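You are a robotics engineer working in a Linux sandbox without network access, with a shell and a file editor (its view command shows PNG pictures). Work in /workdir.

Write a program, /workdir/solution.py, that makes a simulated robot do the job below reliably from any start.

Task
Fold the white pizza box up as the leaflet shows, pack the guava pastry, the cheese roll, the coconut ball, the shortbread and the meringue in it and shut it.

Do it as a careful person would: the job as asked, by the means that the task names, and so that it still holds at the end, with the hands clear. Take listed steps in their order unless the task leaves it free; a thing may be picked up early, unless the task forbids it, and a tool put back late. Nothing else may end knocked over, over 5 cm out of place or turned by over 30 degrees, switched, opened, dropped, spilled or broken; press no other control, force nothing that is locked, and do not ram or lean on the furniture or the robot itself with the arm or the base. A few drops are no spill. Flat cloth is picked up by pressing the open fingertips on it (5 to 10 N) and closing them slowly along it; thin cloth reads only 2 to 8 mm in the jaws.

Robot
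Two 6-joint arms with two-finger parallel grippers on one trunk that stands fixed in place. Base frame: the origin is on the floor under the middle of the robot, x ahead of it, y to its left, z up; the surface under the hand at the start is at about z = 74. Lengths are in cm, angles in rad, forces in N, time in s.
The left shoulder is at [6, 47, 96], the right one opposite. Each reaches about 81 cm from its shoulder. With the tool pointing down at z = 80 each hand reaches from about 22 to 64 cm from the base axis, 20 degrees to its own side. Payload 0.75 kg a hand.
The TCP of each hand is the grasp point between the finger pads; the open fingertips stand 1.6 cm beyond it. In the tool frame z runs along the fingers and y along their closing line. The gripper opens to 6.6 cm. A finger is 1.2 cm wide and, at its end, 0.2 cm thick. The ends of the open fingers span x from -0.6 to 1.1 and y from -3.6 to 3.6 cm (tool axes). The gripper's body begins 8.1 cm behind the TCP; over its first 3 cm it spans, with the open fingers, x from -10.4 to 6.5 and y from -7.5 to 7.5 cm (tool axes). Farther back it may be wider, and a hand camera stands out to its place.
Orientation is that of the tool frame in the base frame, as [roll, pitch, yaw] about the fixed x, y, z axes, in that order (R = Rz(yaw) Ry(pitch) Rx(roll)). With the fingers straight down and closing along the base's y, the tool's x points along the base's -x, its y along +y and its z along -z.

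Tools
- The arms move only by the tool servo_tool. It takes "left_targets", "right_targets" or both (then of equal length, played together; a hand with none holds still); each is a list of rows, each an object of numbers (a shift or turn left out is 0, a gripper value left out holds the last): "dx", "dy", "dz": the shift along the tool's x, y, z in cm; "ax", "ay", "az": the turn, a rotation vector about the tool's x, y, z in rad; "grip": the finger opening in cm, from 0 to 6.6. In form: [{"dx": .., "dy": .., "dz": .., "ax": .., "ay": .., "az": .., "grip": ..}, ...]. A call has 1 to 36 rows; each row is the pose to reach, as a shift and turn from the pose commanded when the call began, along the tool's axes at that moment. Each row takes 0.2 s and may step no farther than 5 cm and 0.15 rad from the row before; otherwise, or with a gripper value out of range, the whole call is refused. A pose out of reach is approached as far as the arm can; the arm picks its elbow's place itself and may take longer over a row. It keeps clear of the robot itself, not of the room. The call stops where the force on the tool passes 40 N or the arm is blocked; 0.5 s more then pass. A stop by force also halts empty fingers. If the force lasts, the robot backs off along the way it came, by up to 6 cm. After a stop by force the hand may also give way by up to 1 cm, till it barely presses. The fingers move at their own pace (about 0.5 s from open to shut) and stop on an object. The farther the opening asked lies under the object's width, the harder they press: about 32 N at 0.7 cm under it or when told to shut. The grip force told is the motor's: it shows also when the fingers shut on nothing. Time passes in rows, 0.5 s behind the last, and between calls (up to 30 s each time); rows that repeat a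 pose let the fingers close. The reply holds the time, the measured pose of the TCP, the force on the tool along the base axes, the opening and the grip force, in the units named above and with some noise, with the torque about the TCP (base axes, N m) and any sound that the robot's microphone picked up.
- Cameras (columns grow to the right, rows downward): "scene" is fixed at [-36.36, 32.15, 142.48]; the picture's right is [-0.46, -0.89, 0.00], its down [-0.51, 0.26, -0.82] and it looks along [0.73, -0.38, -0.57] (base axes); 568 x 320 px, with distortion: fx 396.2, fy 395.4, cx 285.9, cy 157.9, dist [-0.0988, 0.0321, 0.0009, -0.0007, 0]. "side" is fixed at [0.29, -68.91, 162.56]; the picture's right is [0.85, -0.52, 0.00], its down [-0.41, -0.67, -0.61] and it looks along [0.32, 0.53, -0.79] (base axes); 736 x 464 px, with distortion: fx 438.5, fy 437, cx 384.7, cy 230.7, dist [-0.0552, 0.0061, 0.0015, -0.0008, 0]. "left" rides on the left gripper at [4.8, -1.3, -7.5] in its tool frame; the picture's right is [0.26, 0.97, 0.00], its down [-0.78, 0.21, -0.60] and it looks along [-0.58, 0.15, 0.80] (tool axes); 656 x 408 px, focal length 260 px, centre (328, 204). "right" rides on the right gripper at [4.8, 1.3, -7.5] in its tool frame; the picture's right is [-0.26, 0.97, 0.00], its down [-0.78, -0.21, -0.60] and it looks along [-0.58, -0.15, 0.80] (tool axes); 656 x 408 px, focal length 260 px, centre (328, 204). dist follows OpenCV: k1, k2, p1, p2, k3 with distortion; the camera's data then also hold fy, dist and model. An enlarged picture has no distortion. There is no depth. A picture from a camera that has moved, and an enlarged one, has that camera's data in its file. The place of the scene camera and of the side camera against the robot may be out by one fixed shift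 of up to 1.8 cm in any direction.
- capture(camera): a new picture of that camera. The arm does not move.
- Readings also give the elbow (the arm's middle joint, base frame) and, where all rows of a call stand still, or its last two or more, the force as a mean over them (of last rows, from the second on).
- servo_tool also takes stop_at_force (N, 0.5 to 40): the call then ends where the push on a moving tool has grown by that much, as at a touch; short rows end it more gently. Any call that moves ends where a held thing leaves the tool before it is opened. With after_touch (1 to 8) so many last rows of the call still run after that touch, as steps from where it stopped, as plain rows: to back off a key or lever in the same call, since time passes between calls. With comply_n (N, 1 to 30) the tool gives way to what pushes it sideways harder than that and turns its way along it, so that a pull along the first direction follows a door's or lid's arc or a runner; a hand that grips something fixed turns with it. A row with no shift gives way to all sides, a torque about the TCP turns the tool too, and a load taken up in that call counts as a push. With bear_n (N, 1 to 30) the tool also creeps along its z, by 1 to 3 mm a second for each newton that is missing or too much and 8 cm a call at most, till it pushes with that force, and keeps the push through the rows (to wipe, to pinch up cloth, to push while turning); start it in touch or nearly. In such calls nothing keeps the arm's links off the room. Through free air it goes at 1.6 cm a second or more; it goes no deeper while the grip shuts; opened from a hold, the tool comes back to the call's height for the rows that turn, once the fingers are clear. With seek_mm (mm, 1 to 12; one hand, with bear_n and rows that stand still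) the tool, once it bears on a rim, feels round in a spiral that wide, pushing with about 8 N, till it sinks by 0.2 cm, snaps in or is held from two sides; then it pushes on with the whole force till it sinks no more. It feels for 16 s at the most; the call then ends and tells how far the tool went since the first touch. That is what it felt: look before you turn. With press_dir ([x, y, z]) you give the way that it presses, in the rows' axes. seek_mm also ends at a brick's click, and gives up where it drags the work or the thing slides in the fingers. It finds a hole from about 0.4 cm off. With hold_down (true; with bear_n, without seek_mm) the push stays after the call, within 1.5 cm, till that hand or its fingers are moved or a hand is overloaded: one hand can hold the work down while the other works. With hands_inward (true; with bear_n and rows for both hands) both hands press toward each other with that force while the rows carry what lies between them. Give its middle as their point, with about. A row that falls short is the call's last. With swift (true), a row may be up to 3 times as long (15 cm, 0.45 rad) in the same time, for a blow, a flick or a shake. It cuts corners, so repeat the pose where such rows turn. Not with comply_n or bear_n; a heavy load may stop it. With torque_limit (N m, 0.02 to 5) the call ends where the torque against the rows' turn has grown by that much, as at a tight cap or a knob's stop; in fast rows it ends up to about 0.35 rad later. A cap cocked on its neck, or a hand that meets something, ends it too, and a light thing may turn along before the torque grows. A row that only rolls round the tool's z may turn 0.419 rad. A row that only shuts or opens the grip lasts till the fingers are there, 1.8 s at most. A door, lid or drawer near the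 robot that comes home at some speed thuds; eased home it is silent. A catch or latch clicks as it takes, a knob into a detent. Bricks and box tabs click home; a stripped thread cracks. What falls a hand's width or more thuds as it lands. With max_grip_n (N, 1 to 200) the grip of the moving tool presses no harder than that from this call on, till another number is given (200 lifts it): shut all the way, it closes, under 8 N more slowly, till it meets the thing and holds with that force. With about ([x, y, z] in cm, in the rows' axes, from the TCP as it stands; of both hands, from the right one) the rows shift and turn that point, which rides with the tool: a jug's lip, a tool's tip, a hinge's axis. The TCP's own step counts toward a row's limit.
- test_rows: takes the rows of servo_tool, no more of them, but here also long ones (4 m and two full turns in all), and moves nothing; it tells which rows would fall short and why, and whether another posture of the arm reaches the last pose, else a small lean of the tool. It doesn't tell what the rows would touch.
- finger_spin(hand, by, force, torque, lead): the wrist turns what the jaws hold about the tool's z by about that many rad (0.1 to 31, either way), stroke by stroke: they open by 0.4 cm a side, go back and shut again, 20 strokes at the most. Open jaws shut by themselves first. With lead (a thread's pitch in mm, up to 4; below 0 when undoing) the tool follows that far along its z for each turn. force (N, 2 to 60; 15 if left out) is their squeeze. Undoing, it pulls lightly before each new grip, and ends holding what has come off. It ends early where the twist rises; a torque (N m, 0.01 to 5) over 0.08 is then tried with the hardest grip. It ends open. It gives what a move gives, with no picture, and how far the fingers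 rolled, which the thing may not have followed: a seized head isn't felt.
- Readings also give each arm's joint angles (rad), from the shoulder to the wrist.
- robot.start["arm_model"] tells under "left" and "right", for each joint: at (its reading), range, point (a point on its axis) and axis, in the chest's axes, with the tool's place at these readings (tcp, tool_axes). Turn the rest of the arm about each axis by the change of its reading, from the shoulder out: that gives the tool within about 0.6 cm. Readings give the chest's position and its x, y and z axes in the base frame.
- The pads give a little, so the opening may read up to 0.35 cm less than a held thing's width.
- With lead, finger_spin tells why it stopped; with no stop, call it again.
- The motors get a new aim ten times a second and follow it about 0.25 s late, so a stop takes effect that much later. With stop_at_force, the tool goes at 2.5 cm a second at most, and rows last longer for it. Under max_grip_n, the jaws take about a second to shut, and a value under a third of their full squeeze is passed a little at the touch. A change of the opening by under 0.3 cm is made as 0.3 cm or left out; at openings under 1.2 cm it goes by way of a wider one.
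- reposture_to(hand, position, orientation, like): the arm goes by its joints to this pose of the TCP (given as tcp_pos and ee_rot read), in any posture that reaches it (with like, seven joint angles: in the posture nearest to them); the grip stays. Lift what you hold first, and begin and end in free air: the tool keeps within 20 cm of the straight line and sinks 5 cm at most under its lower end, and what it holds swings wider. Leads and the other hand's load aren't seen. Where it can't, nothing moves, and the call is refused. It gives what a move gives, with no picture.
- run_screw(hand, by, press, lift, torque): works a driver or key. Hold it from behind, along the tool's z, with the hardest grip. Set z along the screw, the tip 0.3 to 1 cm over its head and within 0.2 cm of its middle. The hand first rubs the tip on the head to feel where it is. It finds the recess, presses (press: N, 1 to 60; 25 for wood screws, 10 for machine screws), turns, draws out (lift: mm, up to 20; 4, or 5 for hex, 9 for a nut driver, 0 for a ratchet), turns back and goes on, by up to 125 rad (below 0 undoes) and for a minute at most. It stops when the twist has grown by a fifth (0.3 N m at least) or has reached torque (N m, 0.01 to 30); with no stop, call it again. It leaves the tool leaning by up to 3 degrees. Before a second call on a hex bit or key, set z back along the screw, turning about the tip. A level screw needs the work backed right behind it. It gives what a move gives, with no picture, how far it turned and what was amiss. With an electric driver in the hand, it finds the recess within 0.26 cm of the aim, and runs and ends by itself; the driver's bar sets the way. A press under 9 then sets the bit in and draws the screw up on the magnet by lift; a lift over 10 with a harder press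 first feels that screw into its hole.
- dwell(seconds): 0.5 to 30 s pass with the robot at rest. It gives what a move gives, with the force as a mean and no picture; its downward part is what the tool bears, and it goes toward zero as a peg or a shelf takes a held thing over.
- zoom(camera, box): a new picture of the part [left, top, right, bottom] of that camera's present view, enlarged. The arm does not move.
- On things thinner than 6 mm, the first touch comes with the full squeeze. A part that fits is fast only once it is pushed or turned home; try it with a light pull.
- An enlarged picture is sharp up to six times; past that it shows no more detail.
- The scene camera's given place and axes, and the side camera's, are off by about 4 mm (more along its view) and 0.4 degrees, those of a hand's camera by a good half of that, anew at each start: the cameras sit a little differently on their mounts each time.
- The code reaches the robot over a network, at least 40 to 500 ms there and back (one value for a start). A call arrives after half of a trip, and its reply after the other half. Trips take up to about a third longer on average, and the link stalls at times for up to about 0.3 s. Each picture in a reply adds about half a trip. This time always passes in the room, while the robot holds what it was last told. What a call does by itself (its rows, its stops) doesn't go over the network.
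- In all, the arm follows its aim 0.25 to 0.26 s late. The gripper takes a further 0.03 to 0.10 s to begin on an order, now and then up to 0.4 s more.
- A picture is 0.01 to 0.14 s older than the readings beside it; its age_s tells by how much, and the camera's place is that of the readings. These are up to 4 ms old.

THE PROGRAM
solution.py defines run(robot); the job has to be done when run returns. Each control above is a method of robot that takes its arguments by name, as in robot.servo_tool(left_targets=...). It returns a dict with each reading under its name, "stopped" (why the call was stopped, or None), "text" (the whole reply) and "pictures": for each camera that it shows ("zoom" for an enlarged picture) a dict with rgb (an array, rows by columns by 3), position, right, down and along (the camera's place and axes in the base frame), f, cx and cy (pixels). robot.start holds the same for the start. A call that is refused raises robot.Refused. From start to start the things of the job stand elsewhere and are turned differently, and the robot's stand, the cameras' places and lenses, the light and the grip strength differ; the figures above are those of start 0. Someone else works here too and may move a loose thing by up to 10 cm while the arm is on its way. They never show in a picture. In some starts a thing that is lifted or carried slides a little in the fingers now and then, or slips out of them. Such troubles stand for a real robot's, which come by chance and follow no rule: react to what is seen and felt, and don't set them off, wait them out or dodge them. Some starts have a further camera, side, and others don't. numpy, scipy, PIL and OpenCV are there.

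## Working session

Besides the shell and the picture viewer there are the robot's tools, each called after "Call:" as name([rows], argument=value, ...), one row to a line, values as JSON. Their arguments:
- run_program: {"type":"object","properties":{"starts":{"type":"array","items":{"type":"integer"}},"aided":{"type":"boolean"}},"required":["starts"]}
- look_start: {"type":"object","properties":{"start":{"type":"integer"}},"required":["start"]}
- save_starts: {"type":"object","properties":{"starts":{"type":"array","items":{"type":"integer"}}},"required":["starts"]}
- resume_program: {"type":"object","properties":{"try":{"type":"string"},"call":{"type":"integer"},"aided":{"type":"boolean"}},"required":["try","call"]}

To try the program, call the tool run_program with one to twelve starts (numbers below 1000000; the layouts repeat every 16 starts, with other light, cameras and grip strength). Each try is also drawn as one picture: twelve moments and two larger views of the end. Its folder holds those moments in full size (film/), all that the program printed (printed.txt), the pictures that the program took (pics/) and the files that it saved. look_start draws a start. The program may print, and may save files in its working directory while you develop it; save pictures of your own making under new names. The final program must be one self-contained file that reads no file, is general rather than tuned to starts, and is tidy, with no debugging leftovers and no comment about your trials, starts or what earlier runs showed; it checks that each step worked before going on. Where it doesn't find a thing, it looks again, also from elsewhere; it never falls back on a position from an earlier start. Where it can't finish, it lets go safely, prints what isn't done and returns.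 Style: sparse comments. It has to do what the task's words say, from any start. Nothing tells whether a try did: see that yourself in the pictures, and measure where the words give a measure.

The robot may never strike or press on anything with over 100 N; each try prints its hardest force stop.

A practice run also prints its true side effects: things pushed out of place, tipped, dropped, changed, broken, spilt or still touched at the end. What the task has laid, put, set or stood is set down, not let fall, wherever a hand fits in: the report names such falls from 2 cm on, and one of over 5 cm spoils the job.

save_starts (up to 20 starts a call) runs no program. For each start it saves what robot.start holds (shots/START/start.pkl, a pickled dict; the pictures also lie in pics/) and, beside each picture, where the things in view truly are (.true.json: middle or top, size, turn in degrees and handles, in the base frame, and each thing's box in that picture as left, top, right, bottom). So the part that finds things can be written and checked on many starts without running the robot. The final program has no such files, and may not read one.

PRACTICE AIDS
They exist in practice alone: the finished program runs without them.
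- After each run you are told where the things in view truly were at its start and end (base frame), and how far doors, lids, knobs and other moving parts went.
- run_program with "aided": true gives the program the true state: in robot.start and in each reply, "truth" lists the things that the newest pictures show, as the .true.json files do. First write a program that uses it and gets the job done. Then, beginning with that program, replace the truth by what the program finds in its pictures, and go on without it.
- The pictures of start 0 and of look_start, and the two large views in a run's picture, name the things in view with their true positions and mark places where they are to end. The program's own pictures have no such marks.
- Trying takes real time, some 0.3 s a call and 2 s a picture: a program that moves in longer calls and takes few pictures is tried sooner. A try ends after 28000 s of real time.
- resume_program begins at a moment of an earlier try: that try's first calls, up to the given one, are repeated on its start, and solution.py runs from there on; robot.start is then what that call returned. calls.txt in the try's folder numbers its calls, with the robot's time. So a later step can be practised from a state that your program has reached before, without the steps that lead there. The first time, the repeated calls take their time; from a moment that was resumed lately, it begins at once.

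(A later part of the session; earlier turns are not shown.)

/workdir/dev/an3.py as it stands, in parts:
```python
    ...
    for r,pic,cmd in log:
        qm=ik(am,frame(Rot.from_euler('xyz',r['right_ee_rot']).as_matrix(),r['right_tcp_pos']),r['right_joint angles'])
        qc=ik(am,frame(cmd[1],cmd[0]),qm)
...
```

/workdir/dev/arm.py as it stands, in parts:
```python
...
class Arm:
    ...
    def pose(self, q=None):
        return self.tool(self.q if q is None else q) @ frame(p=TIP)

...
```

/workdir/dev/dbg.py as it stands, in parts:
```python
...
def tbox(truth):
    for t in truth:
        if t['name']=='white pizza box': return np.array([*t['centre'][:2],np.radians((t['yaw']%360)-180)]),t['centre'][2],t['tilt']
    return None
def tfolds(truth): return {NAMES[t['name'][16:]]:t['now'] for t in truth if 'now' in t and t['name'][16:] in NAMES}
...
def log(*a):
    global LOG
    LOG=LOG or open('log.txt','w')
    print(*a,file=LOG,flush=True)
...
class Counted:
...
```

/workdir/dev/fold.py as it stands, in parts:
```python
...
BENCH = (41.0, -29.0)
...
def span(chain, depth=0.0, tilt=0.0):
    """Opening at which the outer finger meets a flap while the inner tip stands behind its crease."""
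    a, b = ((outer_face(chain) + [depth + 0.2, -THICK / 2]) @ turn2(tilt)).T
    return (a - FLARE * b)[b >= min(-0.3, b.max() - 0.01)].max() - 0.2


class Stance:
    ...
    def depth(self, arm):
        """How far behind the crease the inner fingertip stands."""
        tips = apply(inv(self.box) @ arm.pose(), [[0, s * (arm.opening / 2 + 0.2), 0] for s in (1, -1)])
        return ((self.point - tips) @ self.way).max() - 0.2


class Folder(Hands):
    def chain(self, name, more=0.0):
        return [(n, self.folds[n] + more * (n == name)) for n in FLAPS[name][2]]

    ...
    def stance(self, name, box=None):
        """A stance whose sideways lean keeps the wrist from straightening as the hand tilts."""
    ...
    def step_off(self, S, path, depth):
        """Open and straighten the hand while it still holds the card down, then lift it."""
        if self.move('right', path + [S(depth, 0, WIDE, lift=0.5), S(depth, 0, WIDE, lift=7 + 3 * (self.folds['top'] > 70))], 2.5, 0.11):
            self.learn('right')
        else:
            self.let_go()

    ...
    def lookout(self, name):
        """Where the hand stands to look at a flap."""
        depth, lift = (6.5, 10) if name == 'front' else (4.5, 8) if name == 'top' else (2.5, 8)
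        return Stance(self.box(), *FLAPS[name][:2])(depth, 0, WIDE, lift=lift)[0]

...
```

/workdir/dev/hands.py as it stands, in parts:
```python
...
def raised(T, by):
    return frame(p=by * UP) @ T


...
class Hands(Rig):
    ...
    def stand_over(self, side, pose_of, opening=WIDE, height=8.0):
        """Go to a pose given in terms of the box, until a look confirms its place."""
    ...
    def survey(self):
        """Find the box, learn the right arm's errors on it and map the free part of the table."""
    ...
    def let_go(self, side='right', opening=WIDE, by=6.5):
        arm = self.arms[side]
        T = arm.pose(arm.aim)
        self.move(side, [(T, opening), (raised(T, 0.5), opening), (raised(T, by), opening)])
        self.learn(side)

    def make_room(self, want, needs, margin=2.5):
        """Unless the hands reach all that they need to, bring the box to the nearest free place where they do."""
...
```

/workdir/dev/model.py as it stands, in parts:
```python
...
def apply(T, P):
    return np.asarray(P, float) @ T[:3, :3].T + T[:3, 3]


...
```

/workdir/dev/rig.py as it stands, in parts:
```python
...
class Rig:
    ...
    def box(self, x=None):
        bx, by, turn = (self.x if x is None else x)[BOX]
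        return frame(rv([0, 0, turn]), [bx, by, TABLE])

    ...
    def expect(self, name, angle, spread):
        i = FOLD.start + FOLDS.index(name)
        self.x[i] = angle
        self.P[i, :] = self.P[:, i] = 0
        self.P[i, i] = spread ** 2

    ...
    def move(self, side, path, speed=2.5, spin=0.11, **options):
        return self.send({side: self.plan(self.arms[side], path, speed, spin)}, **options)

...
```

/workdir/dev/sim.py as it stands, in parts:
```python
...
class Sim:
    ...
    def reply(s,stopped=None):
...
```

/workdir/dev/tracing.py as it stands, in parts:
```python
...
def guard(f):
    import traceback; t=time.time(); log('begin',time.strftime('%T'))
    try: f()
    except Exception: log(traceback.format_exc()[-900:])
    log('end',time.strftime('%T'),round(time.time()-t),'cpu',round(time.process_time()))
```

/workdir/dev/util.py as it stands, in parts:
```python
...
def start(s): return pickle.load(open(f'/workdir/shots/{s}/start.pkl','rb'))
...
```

```bash
cd /workdir; cat dev/dbg.py exp/pry4.py; for s in 3 5 8 2; do echo == $s; grep -v "^   ok\|survey" runs/039_start$s/log.txt | cut -c1-230 | head -40; done
```

```text
from rig import *
import pickle
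from PIL import Image
np.set_printoptions(precision=2,suppress=True,linewidth=200)
NAMES={'front wall':'front','wall top':'top','inner wall':'inner','back wall':'back','lid':'lid','lid flap':'flap','left side':'side+','right side':'side-','left front ear':'fear+','right front ear':'fear-','left back ear':'bear+','right back ear':'bear-','left lid wing':'wing+','right lid wing':'wing-'}
def tbox(truth):
    for t in truth:
        if t['name']=='white pizza box': return np.array([*t['centre'][:2],np.radians((t['yaw']%360)-180)]),t['centre'][2],t['tilt']
    return None
def tfolds(truth): return {NAMES[t['name'][16:]]:t['now'] for t in truth if 'now' in t and t['name'][16:] in NAMES}
def draw(view,pose,folds={},k=1):
    im=cv2.resize(view.rgb,None,fx=k,fy=k,interpolation=cv2.INTER_CUBIC)
    idx,loc,uv,n,kind=visible_edges(view,pose,folds)
    for p,c in zip(uv,kind): cv2.circle(im,(int((p[0]+.5)*k*8-4),int((p[1]+.5)*k*8-4)),6,[(255,0,0),(0,0,255),(255,0,255)][c],-1,cv2.LINE_AA,3)
    return im
LOG=None
def log(*a):
    global LOG
    LOG=LOG or open('log.txt','w')
    print(*a,file=LOG,flush=True)
def state(g,tag='',side='right'):
    tr=g.reply.get('truth',[]); b=tbox(tr); B=g.box(); a=g.arms[side]
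    log(f'{tag:10s} t={g.reply["clock"]:.0f} tip',apply(inv(B),a.pose()[:3,3]),'err',B[:3,:3].T@g.error(side)[:3],'F',B[:3,:3].T@a.force,'w',a.opening,g.reply[side+'_grip_force'],
        'box',b and (b[0][:2],round(np.degrees(b[0][2])),b[1],b[2]),{k:v for k,v in tfolds(tr).items() if abs(v)>0.5},[l for l in g.reply['text'].split('\n') if 'sound' in l or 'heard' in l or 'click' in l] or '')
def snap(g,cam,at,half=16,name=None):
    v=View(g.robot.start['pictures'][cam]) if not hasattr(g,'cams') else g.cams[cam]
    p=apply(g.box(),at); u=v.project(v.pose,p); r=v.K[0,0]*half/np.linalg.norm(p-v.pose[:3,3]); ry=r*v.h/v.w
    return g.robot.zoom(camera=cam,box=[int(max(0,u[0]-r)),int(max(0,u[1]-ry)),int(min(v.w,u[0]+r)),int(min(v.h,u[1]+ry))])
def hand(g,p,yaw=0,tilt=(0,0,0)):
    return g.box()@frame(rv(np.radians(tilt))@rv([0,0,np.radians(yaw)])@DOWN,p)
def calibrate(g,truth):
    g.x[BOX]=tbox(truth)[0]
    for k,(p,yaw,tilt) in enumerate((([0,-4,18],0,(0,0,0)),([-2,-12,12],90,(0,0,0)),([-6,0,8],90,(10,25,0)),([4,8,9],-90,(-15,-15,0)),([-4,-4,8],0,(0,0,0)))):
        g.travel('right',hand(g,p,yaw,tilt),6.6)
        v=g.picture('right')
        if k==0: log('mount',g.fit_mount('right',v),g.x[6:9])
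        ok=g.look('right',v); f=g.seen[1]
        log(ok,f['count'],round(f['share'],2),round(f['surprise'],1),'dq',np.degrees(g.x[:6]),g.x[6:9],g.x[14:15],g.x[BOX],'qerr',np.degrees(g.arms['right'].q-g.arms['right'].aim),g.arms['right'].way,g.error('right')[:3])

class Counted:
    def __init__(s,robot,n=0): s._r=robot; s.n=n; s.start=robot.start; s.Refused=robot.Refused
    def __getattr__(s,k):
        f=getattr(s._r,k)
        def call(**kw):
            s.n+=1
            return f(**kw)
        return call
def ckpt(g,name):
    d={k:v for k,v in g.__dict__.items() if k not in('robot','seen')}
    d.setdefault('cams',{c:View(p) for c,p in g.robot.start['pictures'].items() if c in CAM})
    pickle.dump((g.robot.n,d),open(f'ck_{name}.pkl','wb')); log('CKPT',name,'call',g.robot.n)
def restore(robot,run,name,cls=None):
    import glob
    n,d=pickle.load(open(glob.glob(f'/workdir/runs/{run}*/ck_{name}.pkl')[0],'rb'))
    cls=cls or Rig; g=cls.__new__(cls); g.__dict__.update(d); g.robot=Counted(robot,n); g.store(g.x,g.P); return g
def state(g,tag='',side='right'):
    tr=g.reply.get('truth',[]); b=tbox(tr); B=g.box(); a=g.arms[side]; T=inv(B)@a.pose()
    known={'clock','chest position','chest axes'}
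    extra=[l for l in g.reply['text'].split('\n') if not l.startswith(('left_','right_','clock','chest','right joints','left joints'))]
    log(f'{tag:9s} #{getattr(g.robot,"n",0)} tips',apply(T,[0,a.opening/2,0]),apply(T,[0,-a.opening/2,0]),'err',(B[:3,:3].T@g.error(side)[:3]).round(1),'F',(B[:3,:3].T@a.force).round(0),'w',a.opening,g.reply[side+'_grip_force'],
        'box',b and (*b[0][:2].tolist(),round(np.degrees(b[0][2])),b[1],b[2]),{k:round(v,1) for k,v in tfolds(tr).items() if abs(v)>0.25},extra or '')
def state(g,tag='',side='right'):
    tr=g.reply.get('truth',[]); b=tbox(tr); B=g.box(); a=g.arms[side]; T=inv(B)@a.pose()
    extra=[l[:70] for l in g.reply['text'].split('\n') if not l.startswith(('left_','right_','clock','chest','right joints','left joints','stops so far'))]
    log(f'{tag:9s} #{getattr(g.robot,"n",0)} t{g.reply["clock"]:.0f} tips',apply(T,[0.,a.opening/2,0]),apply(T,[0.,-a.opening/2,0]),'err',(B[:3,:3].T@g.error(side)[:3]).round(1),'F',(B[:3,:3].T@a.force).round(0),'w',a.opening,g.reply[side+'_grip_force'],
        'box',b and (*b[0][:2].tolist(),round(np.degrees(b[0][2])),b[1],b[2]),{k:round(v,1) for k,v in tfolds(tr).items() if abs(v)>0.25},extra or '')
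def pinch(g,c,u,a,w,back=0.5,z=0.28,grip=None,yaw=None,roll=0):
    """inner tip 'back' behind crease point c, outward direction u, tilt a"""
    u=np.array([*u,0.]); R=rv(np.cross(u,UP)*np.radians(a))
    p=np.array([*c,z])-back*u+R@u*w/2
    yaw=(0 if abs(u[1])>0.5 else 90) if yaw is None else yaw
    return g.box()@frame(R@rv(u*np.radians(roll))@rv([0,0,np.radians(yaw)])@DOWN,p),w if grip is None else grip
def sync(g):
    b=tbox(g.reply.get('truth',[]))
    if b: g.x[BOX][:2]=b[0][:2]+g.off if hasattr(g,'off') else b[0][:2]
    if b and abs(g.x[BOX][2]-b[0][2])>0.01: g.x[BOX][2]=b[0][2]
def fold(g,n): return tfolds(g.reply.get('truth',[])).get(n,np.nan)
_state=state
def state(g,tag='',side='right'):
    _state(g,tag,side); save(g)
def save(g):
    if not hasattr(g,'cams'): g.cams={c:View(p) for c,p in g.robot.start['pictures'].items() if c in CAM}
    for v in g.cams.values(): v.rgb=None
    d={k:v for k,v in g.__dict__.items() if k not in('robot','seen','trace','reply')}
    pickle.dump((g.robot.n,d),open(f'ck_{g.robot.n}.pkl','wb'))
_restore=restore
def restore(robot,run,name,cls=None):
    g=_restore(robot,run,name,cls); g.reply=robot.start; return g
def corner(L,th):
    t=np.radians(th); return np.array([L*np.cos(t)+0.14*np.sin(t),0.14+L*np.sin(t)-0.14*np.cos(t)])
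def stuck(L,d,th0,phi0,th):
    I=np.array([-d,0.28]); p=np.radians(phi0); s=(corner(L,th0)-I)@[-np.sin(p),np.cos(p)]
    v=corner(L,th)-I; phi=np.arctan2(v[1],v[0])-np.arcsin(s/np.linalg.norm(v))
    return np.degrees(phi),np.sqrt(v@v-s*s)-0.094*max(s,0)
SPOT={'side+':((11.15,0),(1,0),4.8),'side-':((-11.15,0),(-1,0),4.8),'wing+':((10.65,-25),(1,0),4.05),'wing-':((-10.65,-25),(-1,0),4.05),'flap':((0,-32.78),(0,-1),4.12),'inner':((0,15.14),(0,1),4.58)}
def restore(robot,run,name,cls=None):
    g=_restore(robot,run,name,cls); g.reply=robot.start
    for a in g.arms.values():
        if not hasattr(a,'push'): a.push=np.zeros(6); a.led=np.zeros(6)
    return g
DATA=[]
def rec(g,side='right'):
    a=g.arms[side]
    DATA.append((a.aim+a.led+a.bias+a.band*a.way,a.q,a.force,np.array(g.reply[side+'_ft_torque']),a.chain(a.q)[1],a.way.copy(),a.push,g.reply['stopped']))
    pickle.dump(DATA,open('data.pkl','wb'))

def _state(g,tag='',side='right'):
    tr=g.reply.get('truth',[]); b=tbox(tr); B=g.box(); a=g.arms[side]; T=inv(B)@a.pose()
    extra=[l[:110] for l in g.reply['text'].split('\n') if l and not l.startswith(('left_','right_','clock','chest','right joints','left joints','stops so far'))]
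    f=lambda v,n=1:'('+' '.join(f'{x:.{n}f}' for x in v)+')'
    log(f'{tag:9s} #{getattr(g.robot,"n",0)} t{g.reply["clock"]:.0f} {side[0]}',f(apply(T,[0.,a.opening/2,0])),f(apply(T,[0.,-a.opening/2,0])),'e'+f(B[:3,:3].T@g.error(side)[:3]),'F'+f(B[:3,:3].T@a.force,0),f'w{a.opening:.2f}/{g.reply[side+"_grip_force"]:.0f}',
        'box'+f([*b[0][:2],np.degrees(b[0][2]),b[1]-74.1,b[2]]) if b else '',' '.join(f'{k}={v:.0f}' for k,v in tfolds(tr).items() if abs(v)>2),*extra)
from roll import *
from dbg import log,tfolds
class Test(Roller):
    def trial(self,name,G=11,tilts=(0,2,4,6,8.5,11,14,18,22,26,30,34),short=0):
        arm=self.arms['right']
        self.hop('right',self.lookout(name),WIDE,7); self.see(drift=1)
        S=self.stance(name); reach=span(self.chain(name)); out=[]
        def rec():
            T=inv(self.box())@arm.pose(); tips=apply(T,[[0,s*arm.opening/2,0] for s in(1,-1)]); u=(tips-S.point)@S.way; o=u.argmax(); tf=tfolds(self.reply["truth"])
            out.append(f'[{u[1-o]:.2f},{tips[1-o,2]:.2f} {u[o]:.2f},{tips[o,2]:.2f} w{arm.opening:.2f}/{self.reply["right_grip_force"]:.0f} f{tf.get(name,99):.0f}'+(f'+{tf.get("inner",99):.0f}' if name=='top' else '')+']')
        d,tilt,share=(short or WIDE-0.45-reach),-2.2,0.5
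        w0=reach+d+0.45
        self.move('right',[S(d,tilt,w0,lift=k) for k in(6,1.2,.15)]+[S(d,tilt,w0,down=20,share=share)],1.5)
        w=reach+d
        self.move('right',[S(d,tilt,w-.5,down=20,inward=3,share=share)]*3,max_grip_n=200); rec()
        d,w=S.depth(arm),arm.opening
        self.move('right',[S(d,tilt,w,down=22,inward=4,share=share,grip=w-1.5)]*2,max_grip_n=G); rec()
        w,d=arm.opening,S.depth(arm)
        self.move('right',[S(d,t,w-(t-tilt)*(t+tilt)/3000,down=22,inward=4,grip=max(0,w-2.2)) for t in tilts],1.0,0.12); rec()
        self.step_off(S,[S(d,tilts[-1]*.6,min(WIDE,arm.opening+1),down=14),S(d,0,WIDE,down=14)],d); rec()
        log('TRIAL',name,G,len(tilts),*out)
        a=tfolds(self.reply['truth'])
        for n in FLAPS[name][2]: self.expect(n,a.get(n,0),3)
    def go(self):
        self.survey()
        names=('side+','wing+','flap','wing-','side-','top')
        self.make_room(BENCH,lambda b:[('right',Stance(b,*FLAPS[n][:2])(1,-3,WIDE,lift=h)[0]) for n in names for h in(0,7)])
        quick=(0,2.5,5,8,12,17,23,29,35)
        self.trial('side+',11); self.trial('wing+',11,quick); self.trial('flap',8.5); self.trial('wing-',14,quick); self.trial('side-',14)
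        self.trial('top',11,short=0.05)
== 3
begin 10:26:14
TRIAL side+ 11 12 [-1.42,0.12 4.46,-0.11 w5.89/10 f1] [-1.41,0.10 4.48,-0.12 w5.89/10 f1] [-1.70,0.37 1.29,2.30 w3.56/0 f0] [-1.50,7.00 5.09,6.95 w6.59/0 f0]
   ~^^
  File "/workdir/exp/pry4.py", line 29, in go
    self.trial('side+',11); self.trial('wing+',11,quick); self.trial('flap',8.5); self.trial('wing-',14,quick); self.trial('side-',14)
                            ~~~~~~~~~~^^^^^^^^^^^^^^^^^^
  File "/workdir/exp/pry4.py", line 19, in trial
    self.move('right',[S(d,t,w-(t-tilt)*(t+tilt)/3000,down=22,inward=4,grip=max(0,w-2.2)) for t in tilts],1.0,0.12); rec()
    ~~~~~~~~~^^^^^^^^^^^^^^^^^^^^^^^^^^^^^^^^^^^^^^^^^^^^^^^^^^^^^^^^^^^^^^^^^^^^^^^^^^^^^^^^^^^^^^^^^^^^^^^^^^^^^^
  File "/workdir/dev/rig.py", line 258, in move
    return self.send({side: self.plan(self.arms[side], path, speed, spin)}, **options)
                            ~~~~~~~~~^^^^^^^^^^^^^^^^^^^^^^^^^^^^^^^^^^^^
  File "/workdir/dev/rig.py", line 220, in plan
    raise OutOfReach(f'{arm.side} hand: {T[:3, 3].round(1)}')
rig.OutOfReach: right hand: [ 49.3 -49.1  75.8]

end 10:27:40 86 cpu 6
== 5
begin 10:26:15
TRIAL side+ 11 12 [-1.36,0.18 4.64,-0.01 w6.00/13 f2] [-1.34,0.17 4.65,-0.06 w6.00/13 f1] [-1.51,0.35 1.60,2.36 w3.70/0 f3] [-1.43,6.80 5.12,6.70 w6.55/0 f3]
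   ~^^
  File "/workdir/exp/pry4.py", line 29, in go
    self.trial('side+',11); self.trial('wing+',11,quick); self.trial('flap',8.5); self.trial('wing-',14,quick); self.trial('side-',14)
                            ~~~~~~~~~~^^^^^^^^^^^^^^^^^^
  File "/workdir/exp/pry4.py", line 19, in trial
    self.move('right',[S(d,t,w-(t-tilt)*(t+tilt)/3000,down=22,inward=4,grip=max(0,w-2.2)) for t in tilts],1.0,0.12); rec()
    ~~~~~~~~~^^^^^^^^^^^^^^^^^^^^^^^^^^^^^^^^^^^^^^^^^^^^^^^^^^^^^^^^^^^^^^^^^^^^^^^^^^^^^^^^^^^^^^^^^^^^^^^^^^^^^^
  File "/workdir/dev/rig.py", line 258, in move
    return self.send({side: self.plan(self.arms[side], path, speed, spin)}, **options)
                            ~~~~~~~~~^^^^^^^^^^^^^^^^^^^^^^^^^^^^^^^^^^^^
  File "/workdir/dev/rig.py", line 220, in plan
    raise OutOfReach(f'{arm.side} hand: {T[:3, 3].round(1)}')
rig.OutOfReach: right hand: [ 52.1 -52.1  76. ]

end 10:27:44 89 cpu 5
== 8
begin 10:26:16
TRIAL side+ 11 12 [-1.42,0.30 4.62,0.08 w6.05/9 f1] [-1.37,0.31 4.68,0.09 w6.05/12 f0] [-1.40,0.44 1.88,2.56 w3.90/0 f0] [-1.39,6.98 5.17,6.96 w6.56/0 f0]
   ~^^
  File "/workdir/exp/pry4.py", line 29, in go
    self.trial('side+',11); self.trial('wing+',11,quick); self.trial('flap',8.5); self.trial('wing-',14,quick); self.trial('side-',14)
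                            ~~~~~~~~~~^^^^^^^^^^^^^^^^^^
  File "/workdir/exp/pry4.py", line 19, in trial
    self.move('right',[S(d,t,w-(t-tilt)*(t+tilt)/3000,down=22,inward=4,grip=max(0,w-2.2)) for t in tilts],1.0,0.12); rec()
    ~~~~~~~~~^^^^^^^^^^^^^^^^^^^^^^^^^^^^^^^^^^^^^^^^^^^^^^^^^^^^^^^^^^^^^^^^^^^^^^^^^^^^^^^^^^^^^^^^^^^^^^^^^^^^^^
  File "/workdir/dev/rig.py", line 258, in move
    return self.send({side: self.plan(self.arms[side], path, speed, spin)}, **options)
                            ~~~~~~~~~^^^^^^^^^^^^^^^^^^^^^^^^^^^^^^^^^^^^
  File "/workdir/dev/rig.py", line 220, in plan
    raise OutOfReach(f'{arm.side} hand: {T[:3, 3].round(1)}')
rig.OutOfReach: right hand: [ 53.5 -53.   76.1]

end 10:27:57 101 cpu 4
== 2
begin 10:26:12
TRIAL side+ 11 12 [-1.36,0.11 4.63,-0.11 w6.00/14 f1] [-1.39,0.11 4.61,-0.11 w6.00/14 f1] [-1.48,0.24 1.75,2.31 w3.84/0 f16] [-1.56,6.93 5.04,6.88 w6.60/0 f16]
TRIAL wing+ 11 9 [-2.10,0.09 3.80,-0.11 w5.91/8 f2] [-2.11,0.09 3.80,-0.11 w5.91/9 f1] [-2.19,0.31 0.78,2.29 w3.57/0 f0] [-2.02,7.10 4.55,7.10 w6.57/0 f0]
TRIAL flap 8.5 12 [-1.91,0.18 3.97,-0.08 w5.88/8 f0] [-1.90,0.16 3.97,-0.09 w5.88/8 f0] [-2.20,0.25 0.82,2.20 w3.60/0 f1] [-1.86,7.35 4.53,7.32 w6.39/0 f1]
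TRIAL wing- 14 9 [-2.04,7.17 4.35,7.08 w6.39/0 f0] [-1.62,7.15 3.96,7.08 w5.58/0 f0] [-1.20,7.11 3.60,7.04 w4.80/0 f0] [-0.96,6.43 5.44,7.89 w6.57/0 f0]
TRIAL side- 14 12 [-2.39,7.94 4.17,7.93 w6.57/0 f0] [-1.82,7.95 3.64,7.89 w5.46/0 f0] [-1.33,6.62 3.32,6.62 w4.65/0 f0] [-1.82,6.49 4.42,8.64 w6.60/0 f0]
TRIAL top 11 12 [0.04,0.21 5.28,-0.00 w5.25/13 f1+0] [0.03,0.19 5.27,-0.07 w5.25/13 f1+-0] [0.37,0.35 4.36,3.06 w4.83/9 f18+20] [-0.09,6.99 6.36,6.91 w6.45/0 f4+4]
end 10:29:20 188 cpu 8
```

View /workdir/runs/038_start3/film.png

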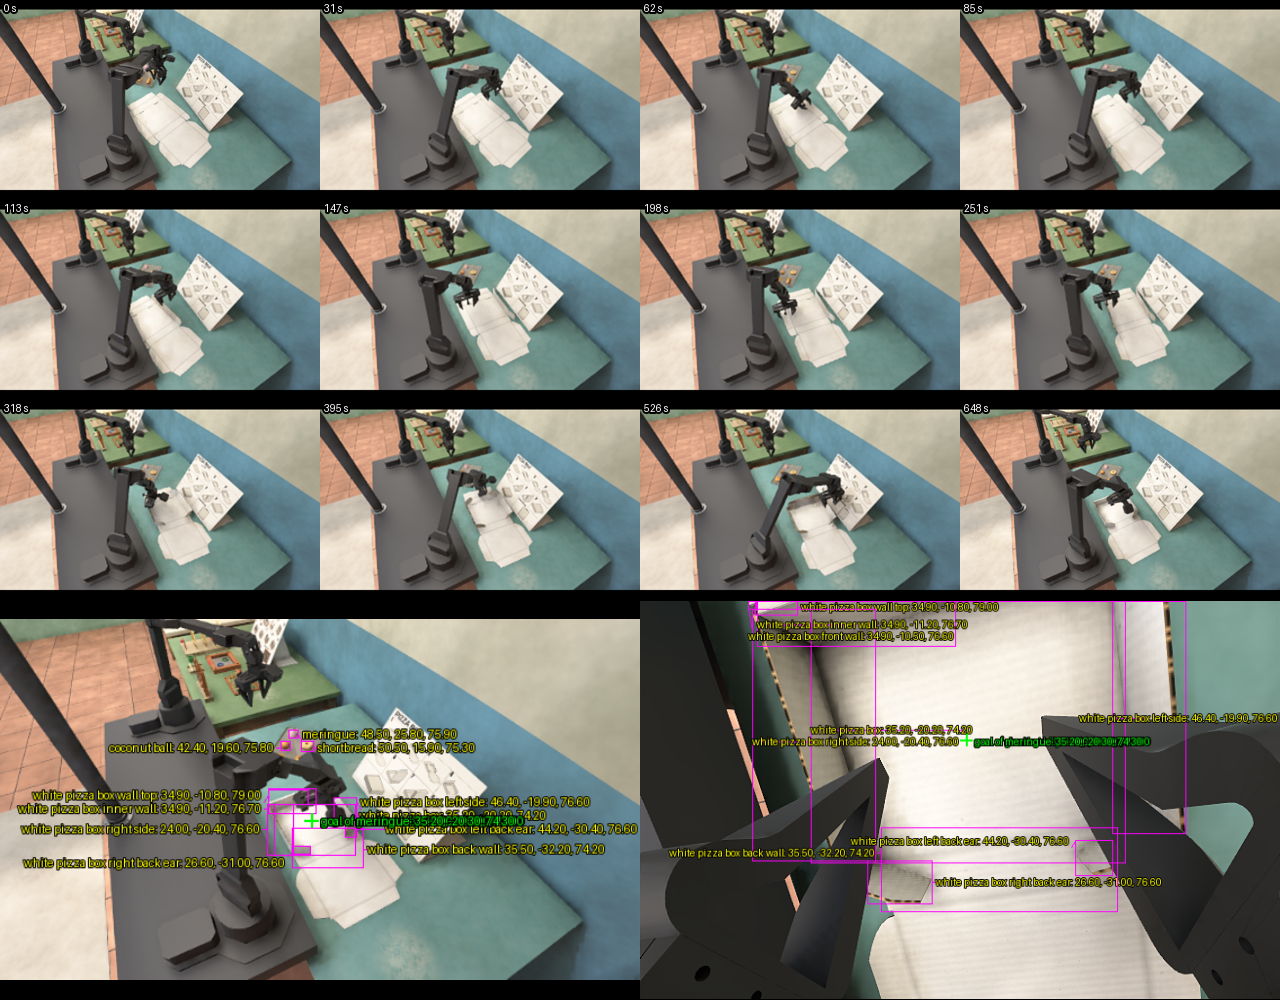

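```bash
cd /workdir; cat exp/pry3.py; for d in runs/036*; do echo == $d; grep "TRIAL" $d/log.txt | cut -c1-260; done; for s in 3 5 8; do echo == 037 $s; grep -E "^(close|tilt|up) " runs/037_start$s/log.txt | head -9 | cut -c1-170; done
```

```text
from roll import *
from dbg import log,tfolds
class Test(Roller):
    def trial(self,name,kind,G=11,t0=-2.6,share=1.0,down=20,gap=0.5,more=0.5):
        S,arm=self.stance(name),self.arms['right']
        self.hop('right',self.lookout(name),WIDE,7); self.see(drift=1)
        S=self.stance(name)
        reach=span(self.chain(name)); out=[]
        def rec():
            T=inv(self.box())@arm.pose(); tips=apply(T,[[0,s*arm.opening/2,0] for s in(1,-1)]); u=(tips-S.point)@S.way; o=u.argmax()
            out.append(f'[{u[1-o]:.2f},{tips[1-o,2]:.2f} {u[o]:.2f},{tips[o,2]:.2f} w{arm.opening:.2f}/{self.reply["right_grip_force"]:.0f} f{tfolds(self.reply["truth"]).get(name,99):.1f}]')
        if kind=='drag':
            d,tilt=WIDE-reach+0.5,-2.6
            self.move('right',[S(d-1.5,-5,WIDE,lift=1.2),S(d-1.5,-5,WIDE,lift=0.35),S(d-1.5,-5,WIDE,lift=0.3,down=2,share=2),S(d-0.1,-5,WIDE,lift=0.3,down=2,inward=2,share=2),S(d,tilt,WIDE,down=20,inward=3,share=1)],1.5)
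            w=WIDE; rec()
            self.move('right',[S(d-0.3,tilt,w,down=22,inward=4,grip=w-1.5)],max_grip_n=G); rec()
        else:
            d,tilt=WIDE-reach-gap,t0
            self.move('right',[S(d,tilt,WIDE,lift=1.2),S(d,tilt,WIDE,lift=0.2),S(d,tilt,WIDE,down=down,share=share)],1.5); rec()
            w=WIDE-gap-more
            self.move('right',[S(d,tilt,w,down=down,share=share,inward=3)]*3,max_grip_n=200); rec()
            self.move('right',[S(S.depth(arm),tilt,arm.opening,down=22,share=share,inward=4,grip=arm.opening-1.5)]*2,max_grip_n=G); rec()
        self.robot.capture(camera='right')
        w,d=arm.opening,S.depth(arm)
        for ts in((0,2),(4,7)):
            self.move('right',[S(d,t,w-(t-tilt)*(t+tilt)/3000,down=22,inward=4,grip=max(0,w-2.6)) for t in ts],1.0,0.09,max_grip_n=G); rec()
        self.step_off(S,[S(d,2,min(WIDE,arm.opening+1),down=14),S(d,0,WIDE,down=14)],d)
        log(name,kind,G,t0,share,*out)
== runs/036_start3
== runs/036_start5
== runs/036_start8
== 037 3
close     #17 t39 r (9.7 0.0 0.1) (15.7 0.0 -0.1) e(-0.0 0.0 -0.1) F(5 -0 25) w5.97/10 box(34.1 -25.3 14.0 0.0 0.0) 
tilt      #18 t41 r (9.6 -0.0 0.3) (15.2 -0.1 1.6) e(-0.2 -0.0 -0.1) F(9 2 17) w5.83/10 box(33.9 -25.3 13.0 0.0 0.0) side+=20
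tilt      #19 t44 r (9.6 0.0 0.4) (12.5 -0.0 1.9) e(-0.9 -0.0 -0.7) F(2 2 15) w3.29/0 box(34.0 -25.3 13.0 0.0 0.0) side+=4
up        #20 t48 r (9.5 0.0 6.9) (16.1 0.0 6.9) e(-0.1 0.0 -0.4) F(0 0 -3) w6.59/0 box(33.6 -25.4 14.0 0.0 0.0) side+=4
close     #25 t56 r (9.6 -0.1 0.1) (15.5 -0.0 -0.1) e(-0.0 -0.0 -0.1) F(9 0 22) w5.94/10 box(33.3 -25.5 13.0 0.0 0.0) side+=5
tilt      #26 t59 r (9.4 -0.0 0.3) (14.9 -0.1 1.6) e(-0.3 -0.1 -0.1) F(9 1 14) w5.67/9 box(33.0 -25.5 13.0 0.0 0.0) side+=25
tilt      #27 t62 r (9.3 -0.1 0.4) (12.0 -0.2 1.9) e(-1.0 -0.1 -0.7) F(2 0 9) w3.13/0 box(32.5 -25.5 12.0 0.0 0.0) side+=10
up        #28 t66 r (9.3 0.0 7.3) (15.8 0.0 7.2) e(-0.1 0.0 -0.0) F(0 1 -4) w6.59/0 box(32.1 -25.6 12.0 0.0 0.0) side+=10
close     #32 t72 r (9.5 -0.1 0.2) (15.8 -0.0 0.0) e(-0.1 -0.0 -0.1) F(7 1 24) w6.26/6 box(32.1 -25.6 12.0 0.0 0.0) side+=11
== 037 5
close     #17 t39 r (9.8 0.0 0.2) (15.8 0.1 -0.1) e(0.0 0.0 -0.1) F(-1 -2 25) w6.06/12 box(37.6 -28.3 10.0 0.0 0.0) 
tilt      #18 t42 r (9.9 0.1 0.3) (13.3 0.0 1.0) e(-1.1 0.0 -0.5) F(-0 -1 23) w3.48/0 box(37.8 -28.3 10.0 0.0 0.0) 
up        #19 t45 r (9.6 0.1 6.7) (16.2 0.1 6.7) e(-0.2 0.1 -0.6) F(0 0 -4) w6.57/0 box(37.2 -28.4 11.0 0.0 0.0) 
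close     #24 t53 r (9.7 -0.1 0.2) (15.6 -0.0 -0.0) e(0.0 -0.1 -0.1) F(8 0 25) w5.91/10 box(37.0 -28.5 11.0 0.0 0.0) 
tilt      #25 t56 r (9.6 -0.1 0.3) (15.2 -0.1 1.6) e(-0.2 -0.1 -0.1) F(10 1 15) w5.78/9 box(36.8 -28.5 10.0 0.0 0.0) side+=20
tilt      #26 t59 r (9.7 0.0 0.4) (12.6 -0.1 2.0) e(-0.8 -0.0 -0.7) F(6 2 14) w3.33/0 box(36.8 -28.5 10.0 0.0 0.0) side+=4
up        #27 t63 r (9.7 -0.1 7.2) (16.3 -0.1 7.1) e(0.1 -0.1 -0.1) F(-1 0 -4) w6.57/0 box(36.3 -28.5 10.0 0.0 0.0) side+=4
close     #32 t72 r (9.7 -0.1 0.2) (15.6 -0.1 -0.0) e(0.0 -0.1 -0.1) F(11 -0 28) w5.93/10 box(36.1 -28.6 10.0 0.0 0.0) side+=5
tilt      #33 t74 r (9.4 -0.1 0.3) (15.0 -0.1 1.6) e(-0.3 -0.1 -0.1) F(11 1 14) w5.78/10 box(35.8 -28.6 10.0 0.0 0.0) side+=25
== 037 8
close     #22 t49 r (9.7 0.1 0.3) (15.8 0.0 0.1) e(0.0 0.0 0.0) F(1 -2 27) w6.13/11 box(42.1 -29.3 2.0 0.0 0.0) 
tilt      #23 t52 r (9.6 0.0 0.3) (15.4 -0.1 1.8) e(-0.1 -0.0 -0.1) F(9 2 21) w6.00/12 box(42.0 -29.3 2.0 0.0 0.0) side+=21
tilt      #24 t54 r (9.6 -0.0 0.5) (12.6 -0.1 2.1) e(-1.0 -0.1 -0.7) F(-1 -0 20) w3.42/0 box(42.0 -29.3 2.0 0.0 0.0) side+=6
up        #25 t57 r (9.6 -0.1 6.7) (16.2 -0.1 6.7) e(-0.0 -0.1 -0.6) F(2 -0 -4) w6.60/0 box(41.8 -29.3 2.0 0.0 0.0) side+=6
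close     #30 t66 r (9.3 0.0 0.3) (15.2 0.0 0.0) e(-0.2 0.0 -0.0) F(8 0 20) w5.96/10 box(41.2 -29.4 2.0 0.0 0.0) side+=6
tilt      #31 t69 r (9.3 -0.1 0.4) (14.2 -0.2 1.6) e(-0.3 -0.1 -0.1) F(7 1 13) w5.12/8 box(40.4 -29.3 1.0 0.0 0.0) side+=26
tilt      #32 t71 r (9.1 -0.1 0.5) (13.1 -0.3 2.8) e(-0.2 -0.2 -0.1) F(10 2 14) w4.65/5 box(39.9 -29.2 0.0 0.0 0.0) side+=40
tilt      #33 t74 r (8.8 -0.2 0.4) (11.9 -0.3 3.8) e(-0.1 -0.2 0.0) F(6 0 21) w4.56/4 box(39.6 -29.1 0.0 0.0 0.0) side+=56
up        #34 t80 r (9.0 0.1 7.4) (15.6 0.1 7.4) e(-0.1 0.1 0.1) F(1 1 -4) w6.60/0 box(39.4 -29.2 1.0 0.0 0.0) side+=24
```

```bash
cd /workdir
cat > exp/pry5.py <<'E'
from roll import *
from dbg import log,tfolds,tbox
SETS=[(12,22,4),(12,29,8),(15,30,8),(9,28,10),(12,29,4)]
class Test(Roller):
    def trial(self,name,G,P,I,stages=((0,2,4,6,8.5),(11,14),(17,20,23),(26,30))):
        arm=self.arms['right']
        def needs(box):
            S=self.stance(name,box); first=S(1.5,-2,WIDE)
            return [('right',first[0]),('right',raised(first[0],7)),('right',S(2,20,5.5)[0]),('right',S(2,32,5)[0])]
        if not self.make_room(BENCH,needs): return log('TRIAL no room',name)
        self.stand_over('right',lambda:self.lookout(name))
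        S=self.stance(name); reach=span(self.chain(name)); out=[]; b0=tbox(self.reply['truth'])
        def rec():
            T=inv(self.box())@arm.pose(); tips=apply(T,[[0,s*arm.opening/2,0] for s in(1,-1)]); u=(tips-S.point)@S.way; o=u.argmax(); tf=tfolds(self.reply["truth"]); b=tbox(self.reply['truth'])
            m=(b[0][:2]-b0[0][:2])@(self.box()[:3,:3]@S.way)[:2] if b and b0 else 9; F=self.box()[:3,:3].T@arm.force
            out.append(f'[{u[1-o]:.2f} z{tips[o,2]:.2f} w{arm.opening:.2f} m{m:.1f} F{F@S.way:.0f},{F[2]:.0f} f{tf.get(name,99):.0f}'+('!' if self.reply['stopped'] else '')+']')
        d,tilt,share=WIDE-0.45-reach,-2.2,0.5
        self.move('right',[S(d,tilt,WIDE,lift=k) for k in(6,1.2,.15)]+[S(d,tilt,WIDE,down=20,share=share)],1.5)
        w=reach+d
        self.move('right',[S(d,tilt,w-.5,down=20,inward=3,share=share)]*3,max_grip_n=200)
        d,w=S.depth(arm),arm.opening
        self.move('right',[S(d,tilt,w,down=22,inward=4,share=share,grip=w-1.5)]*3,max_grip_n=G); rec()
        w,d=arm.opening,S.depth(arm)
        for ts in stages:
            ok=self.move('right',[S(d,t,w-(t-tilt)*(t+tilt)/3000,down=P,inward=I,grip=max(0,w-1.5)) for t in ts],1.0,0.12); rec()
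            if arm.opening<w-1.2 or not ok: break
        d=S.depth(arm)
        self.step_off(S,[S(d,ts[-1]*.6,min(WIDE,arm.opening+1),down=14),S(d,0,WIDE,down=14)],d)
        a=tfolds(self.reply['truth'])
        log('TRIAL',name,G,P,I,*out,'rest',round(a.get(name,99)))
        self.expect(name,a.get(name,0),3); self.hop('right',self.lookout(name),WIDE,7); self.see(drift=1.5)
    def go(self):
        self.survey()
        k=int(abs(self.robot.start['right_tcp_pos'][0]*100))
        for i,n in enumerate(('side+','wing+','flap','wing-','side-')):
            try: self.trial(n,*SETS[(k+i)%5])
            except OutOfReach as e: log('TRIAL',n,e); self.let_go()
E
cat > solution.py <<'E'
import sys; sys.path[:0]=['/workdir/dev','/workdir/exp']
from tracing import *
from roll import *
import pry5
def run(robot):
    return guard(pry5.Test(Counted(robot)).go)
E
python -c "import solution"
```

```text
(no output)
```

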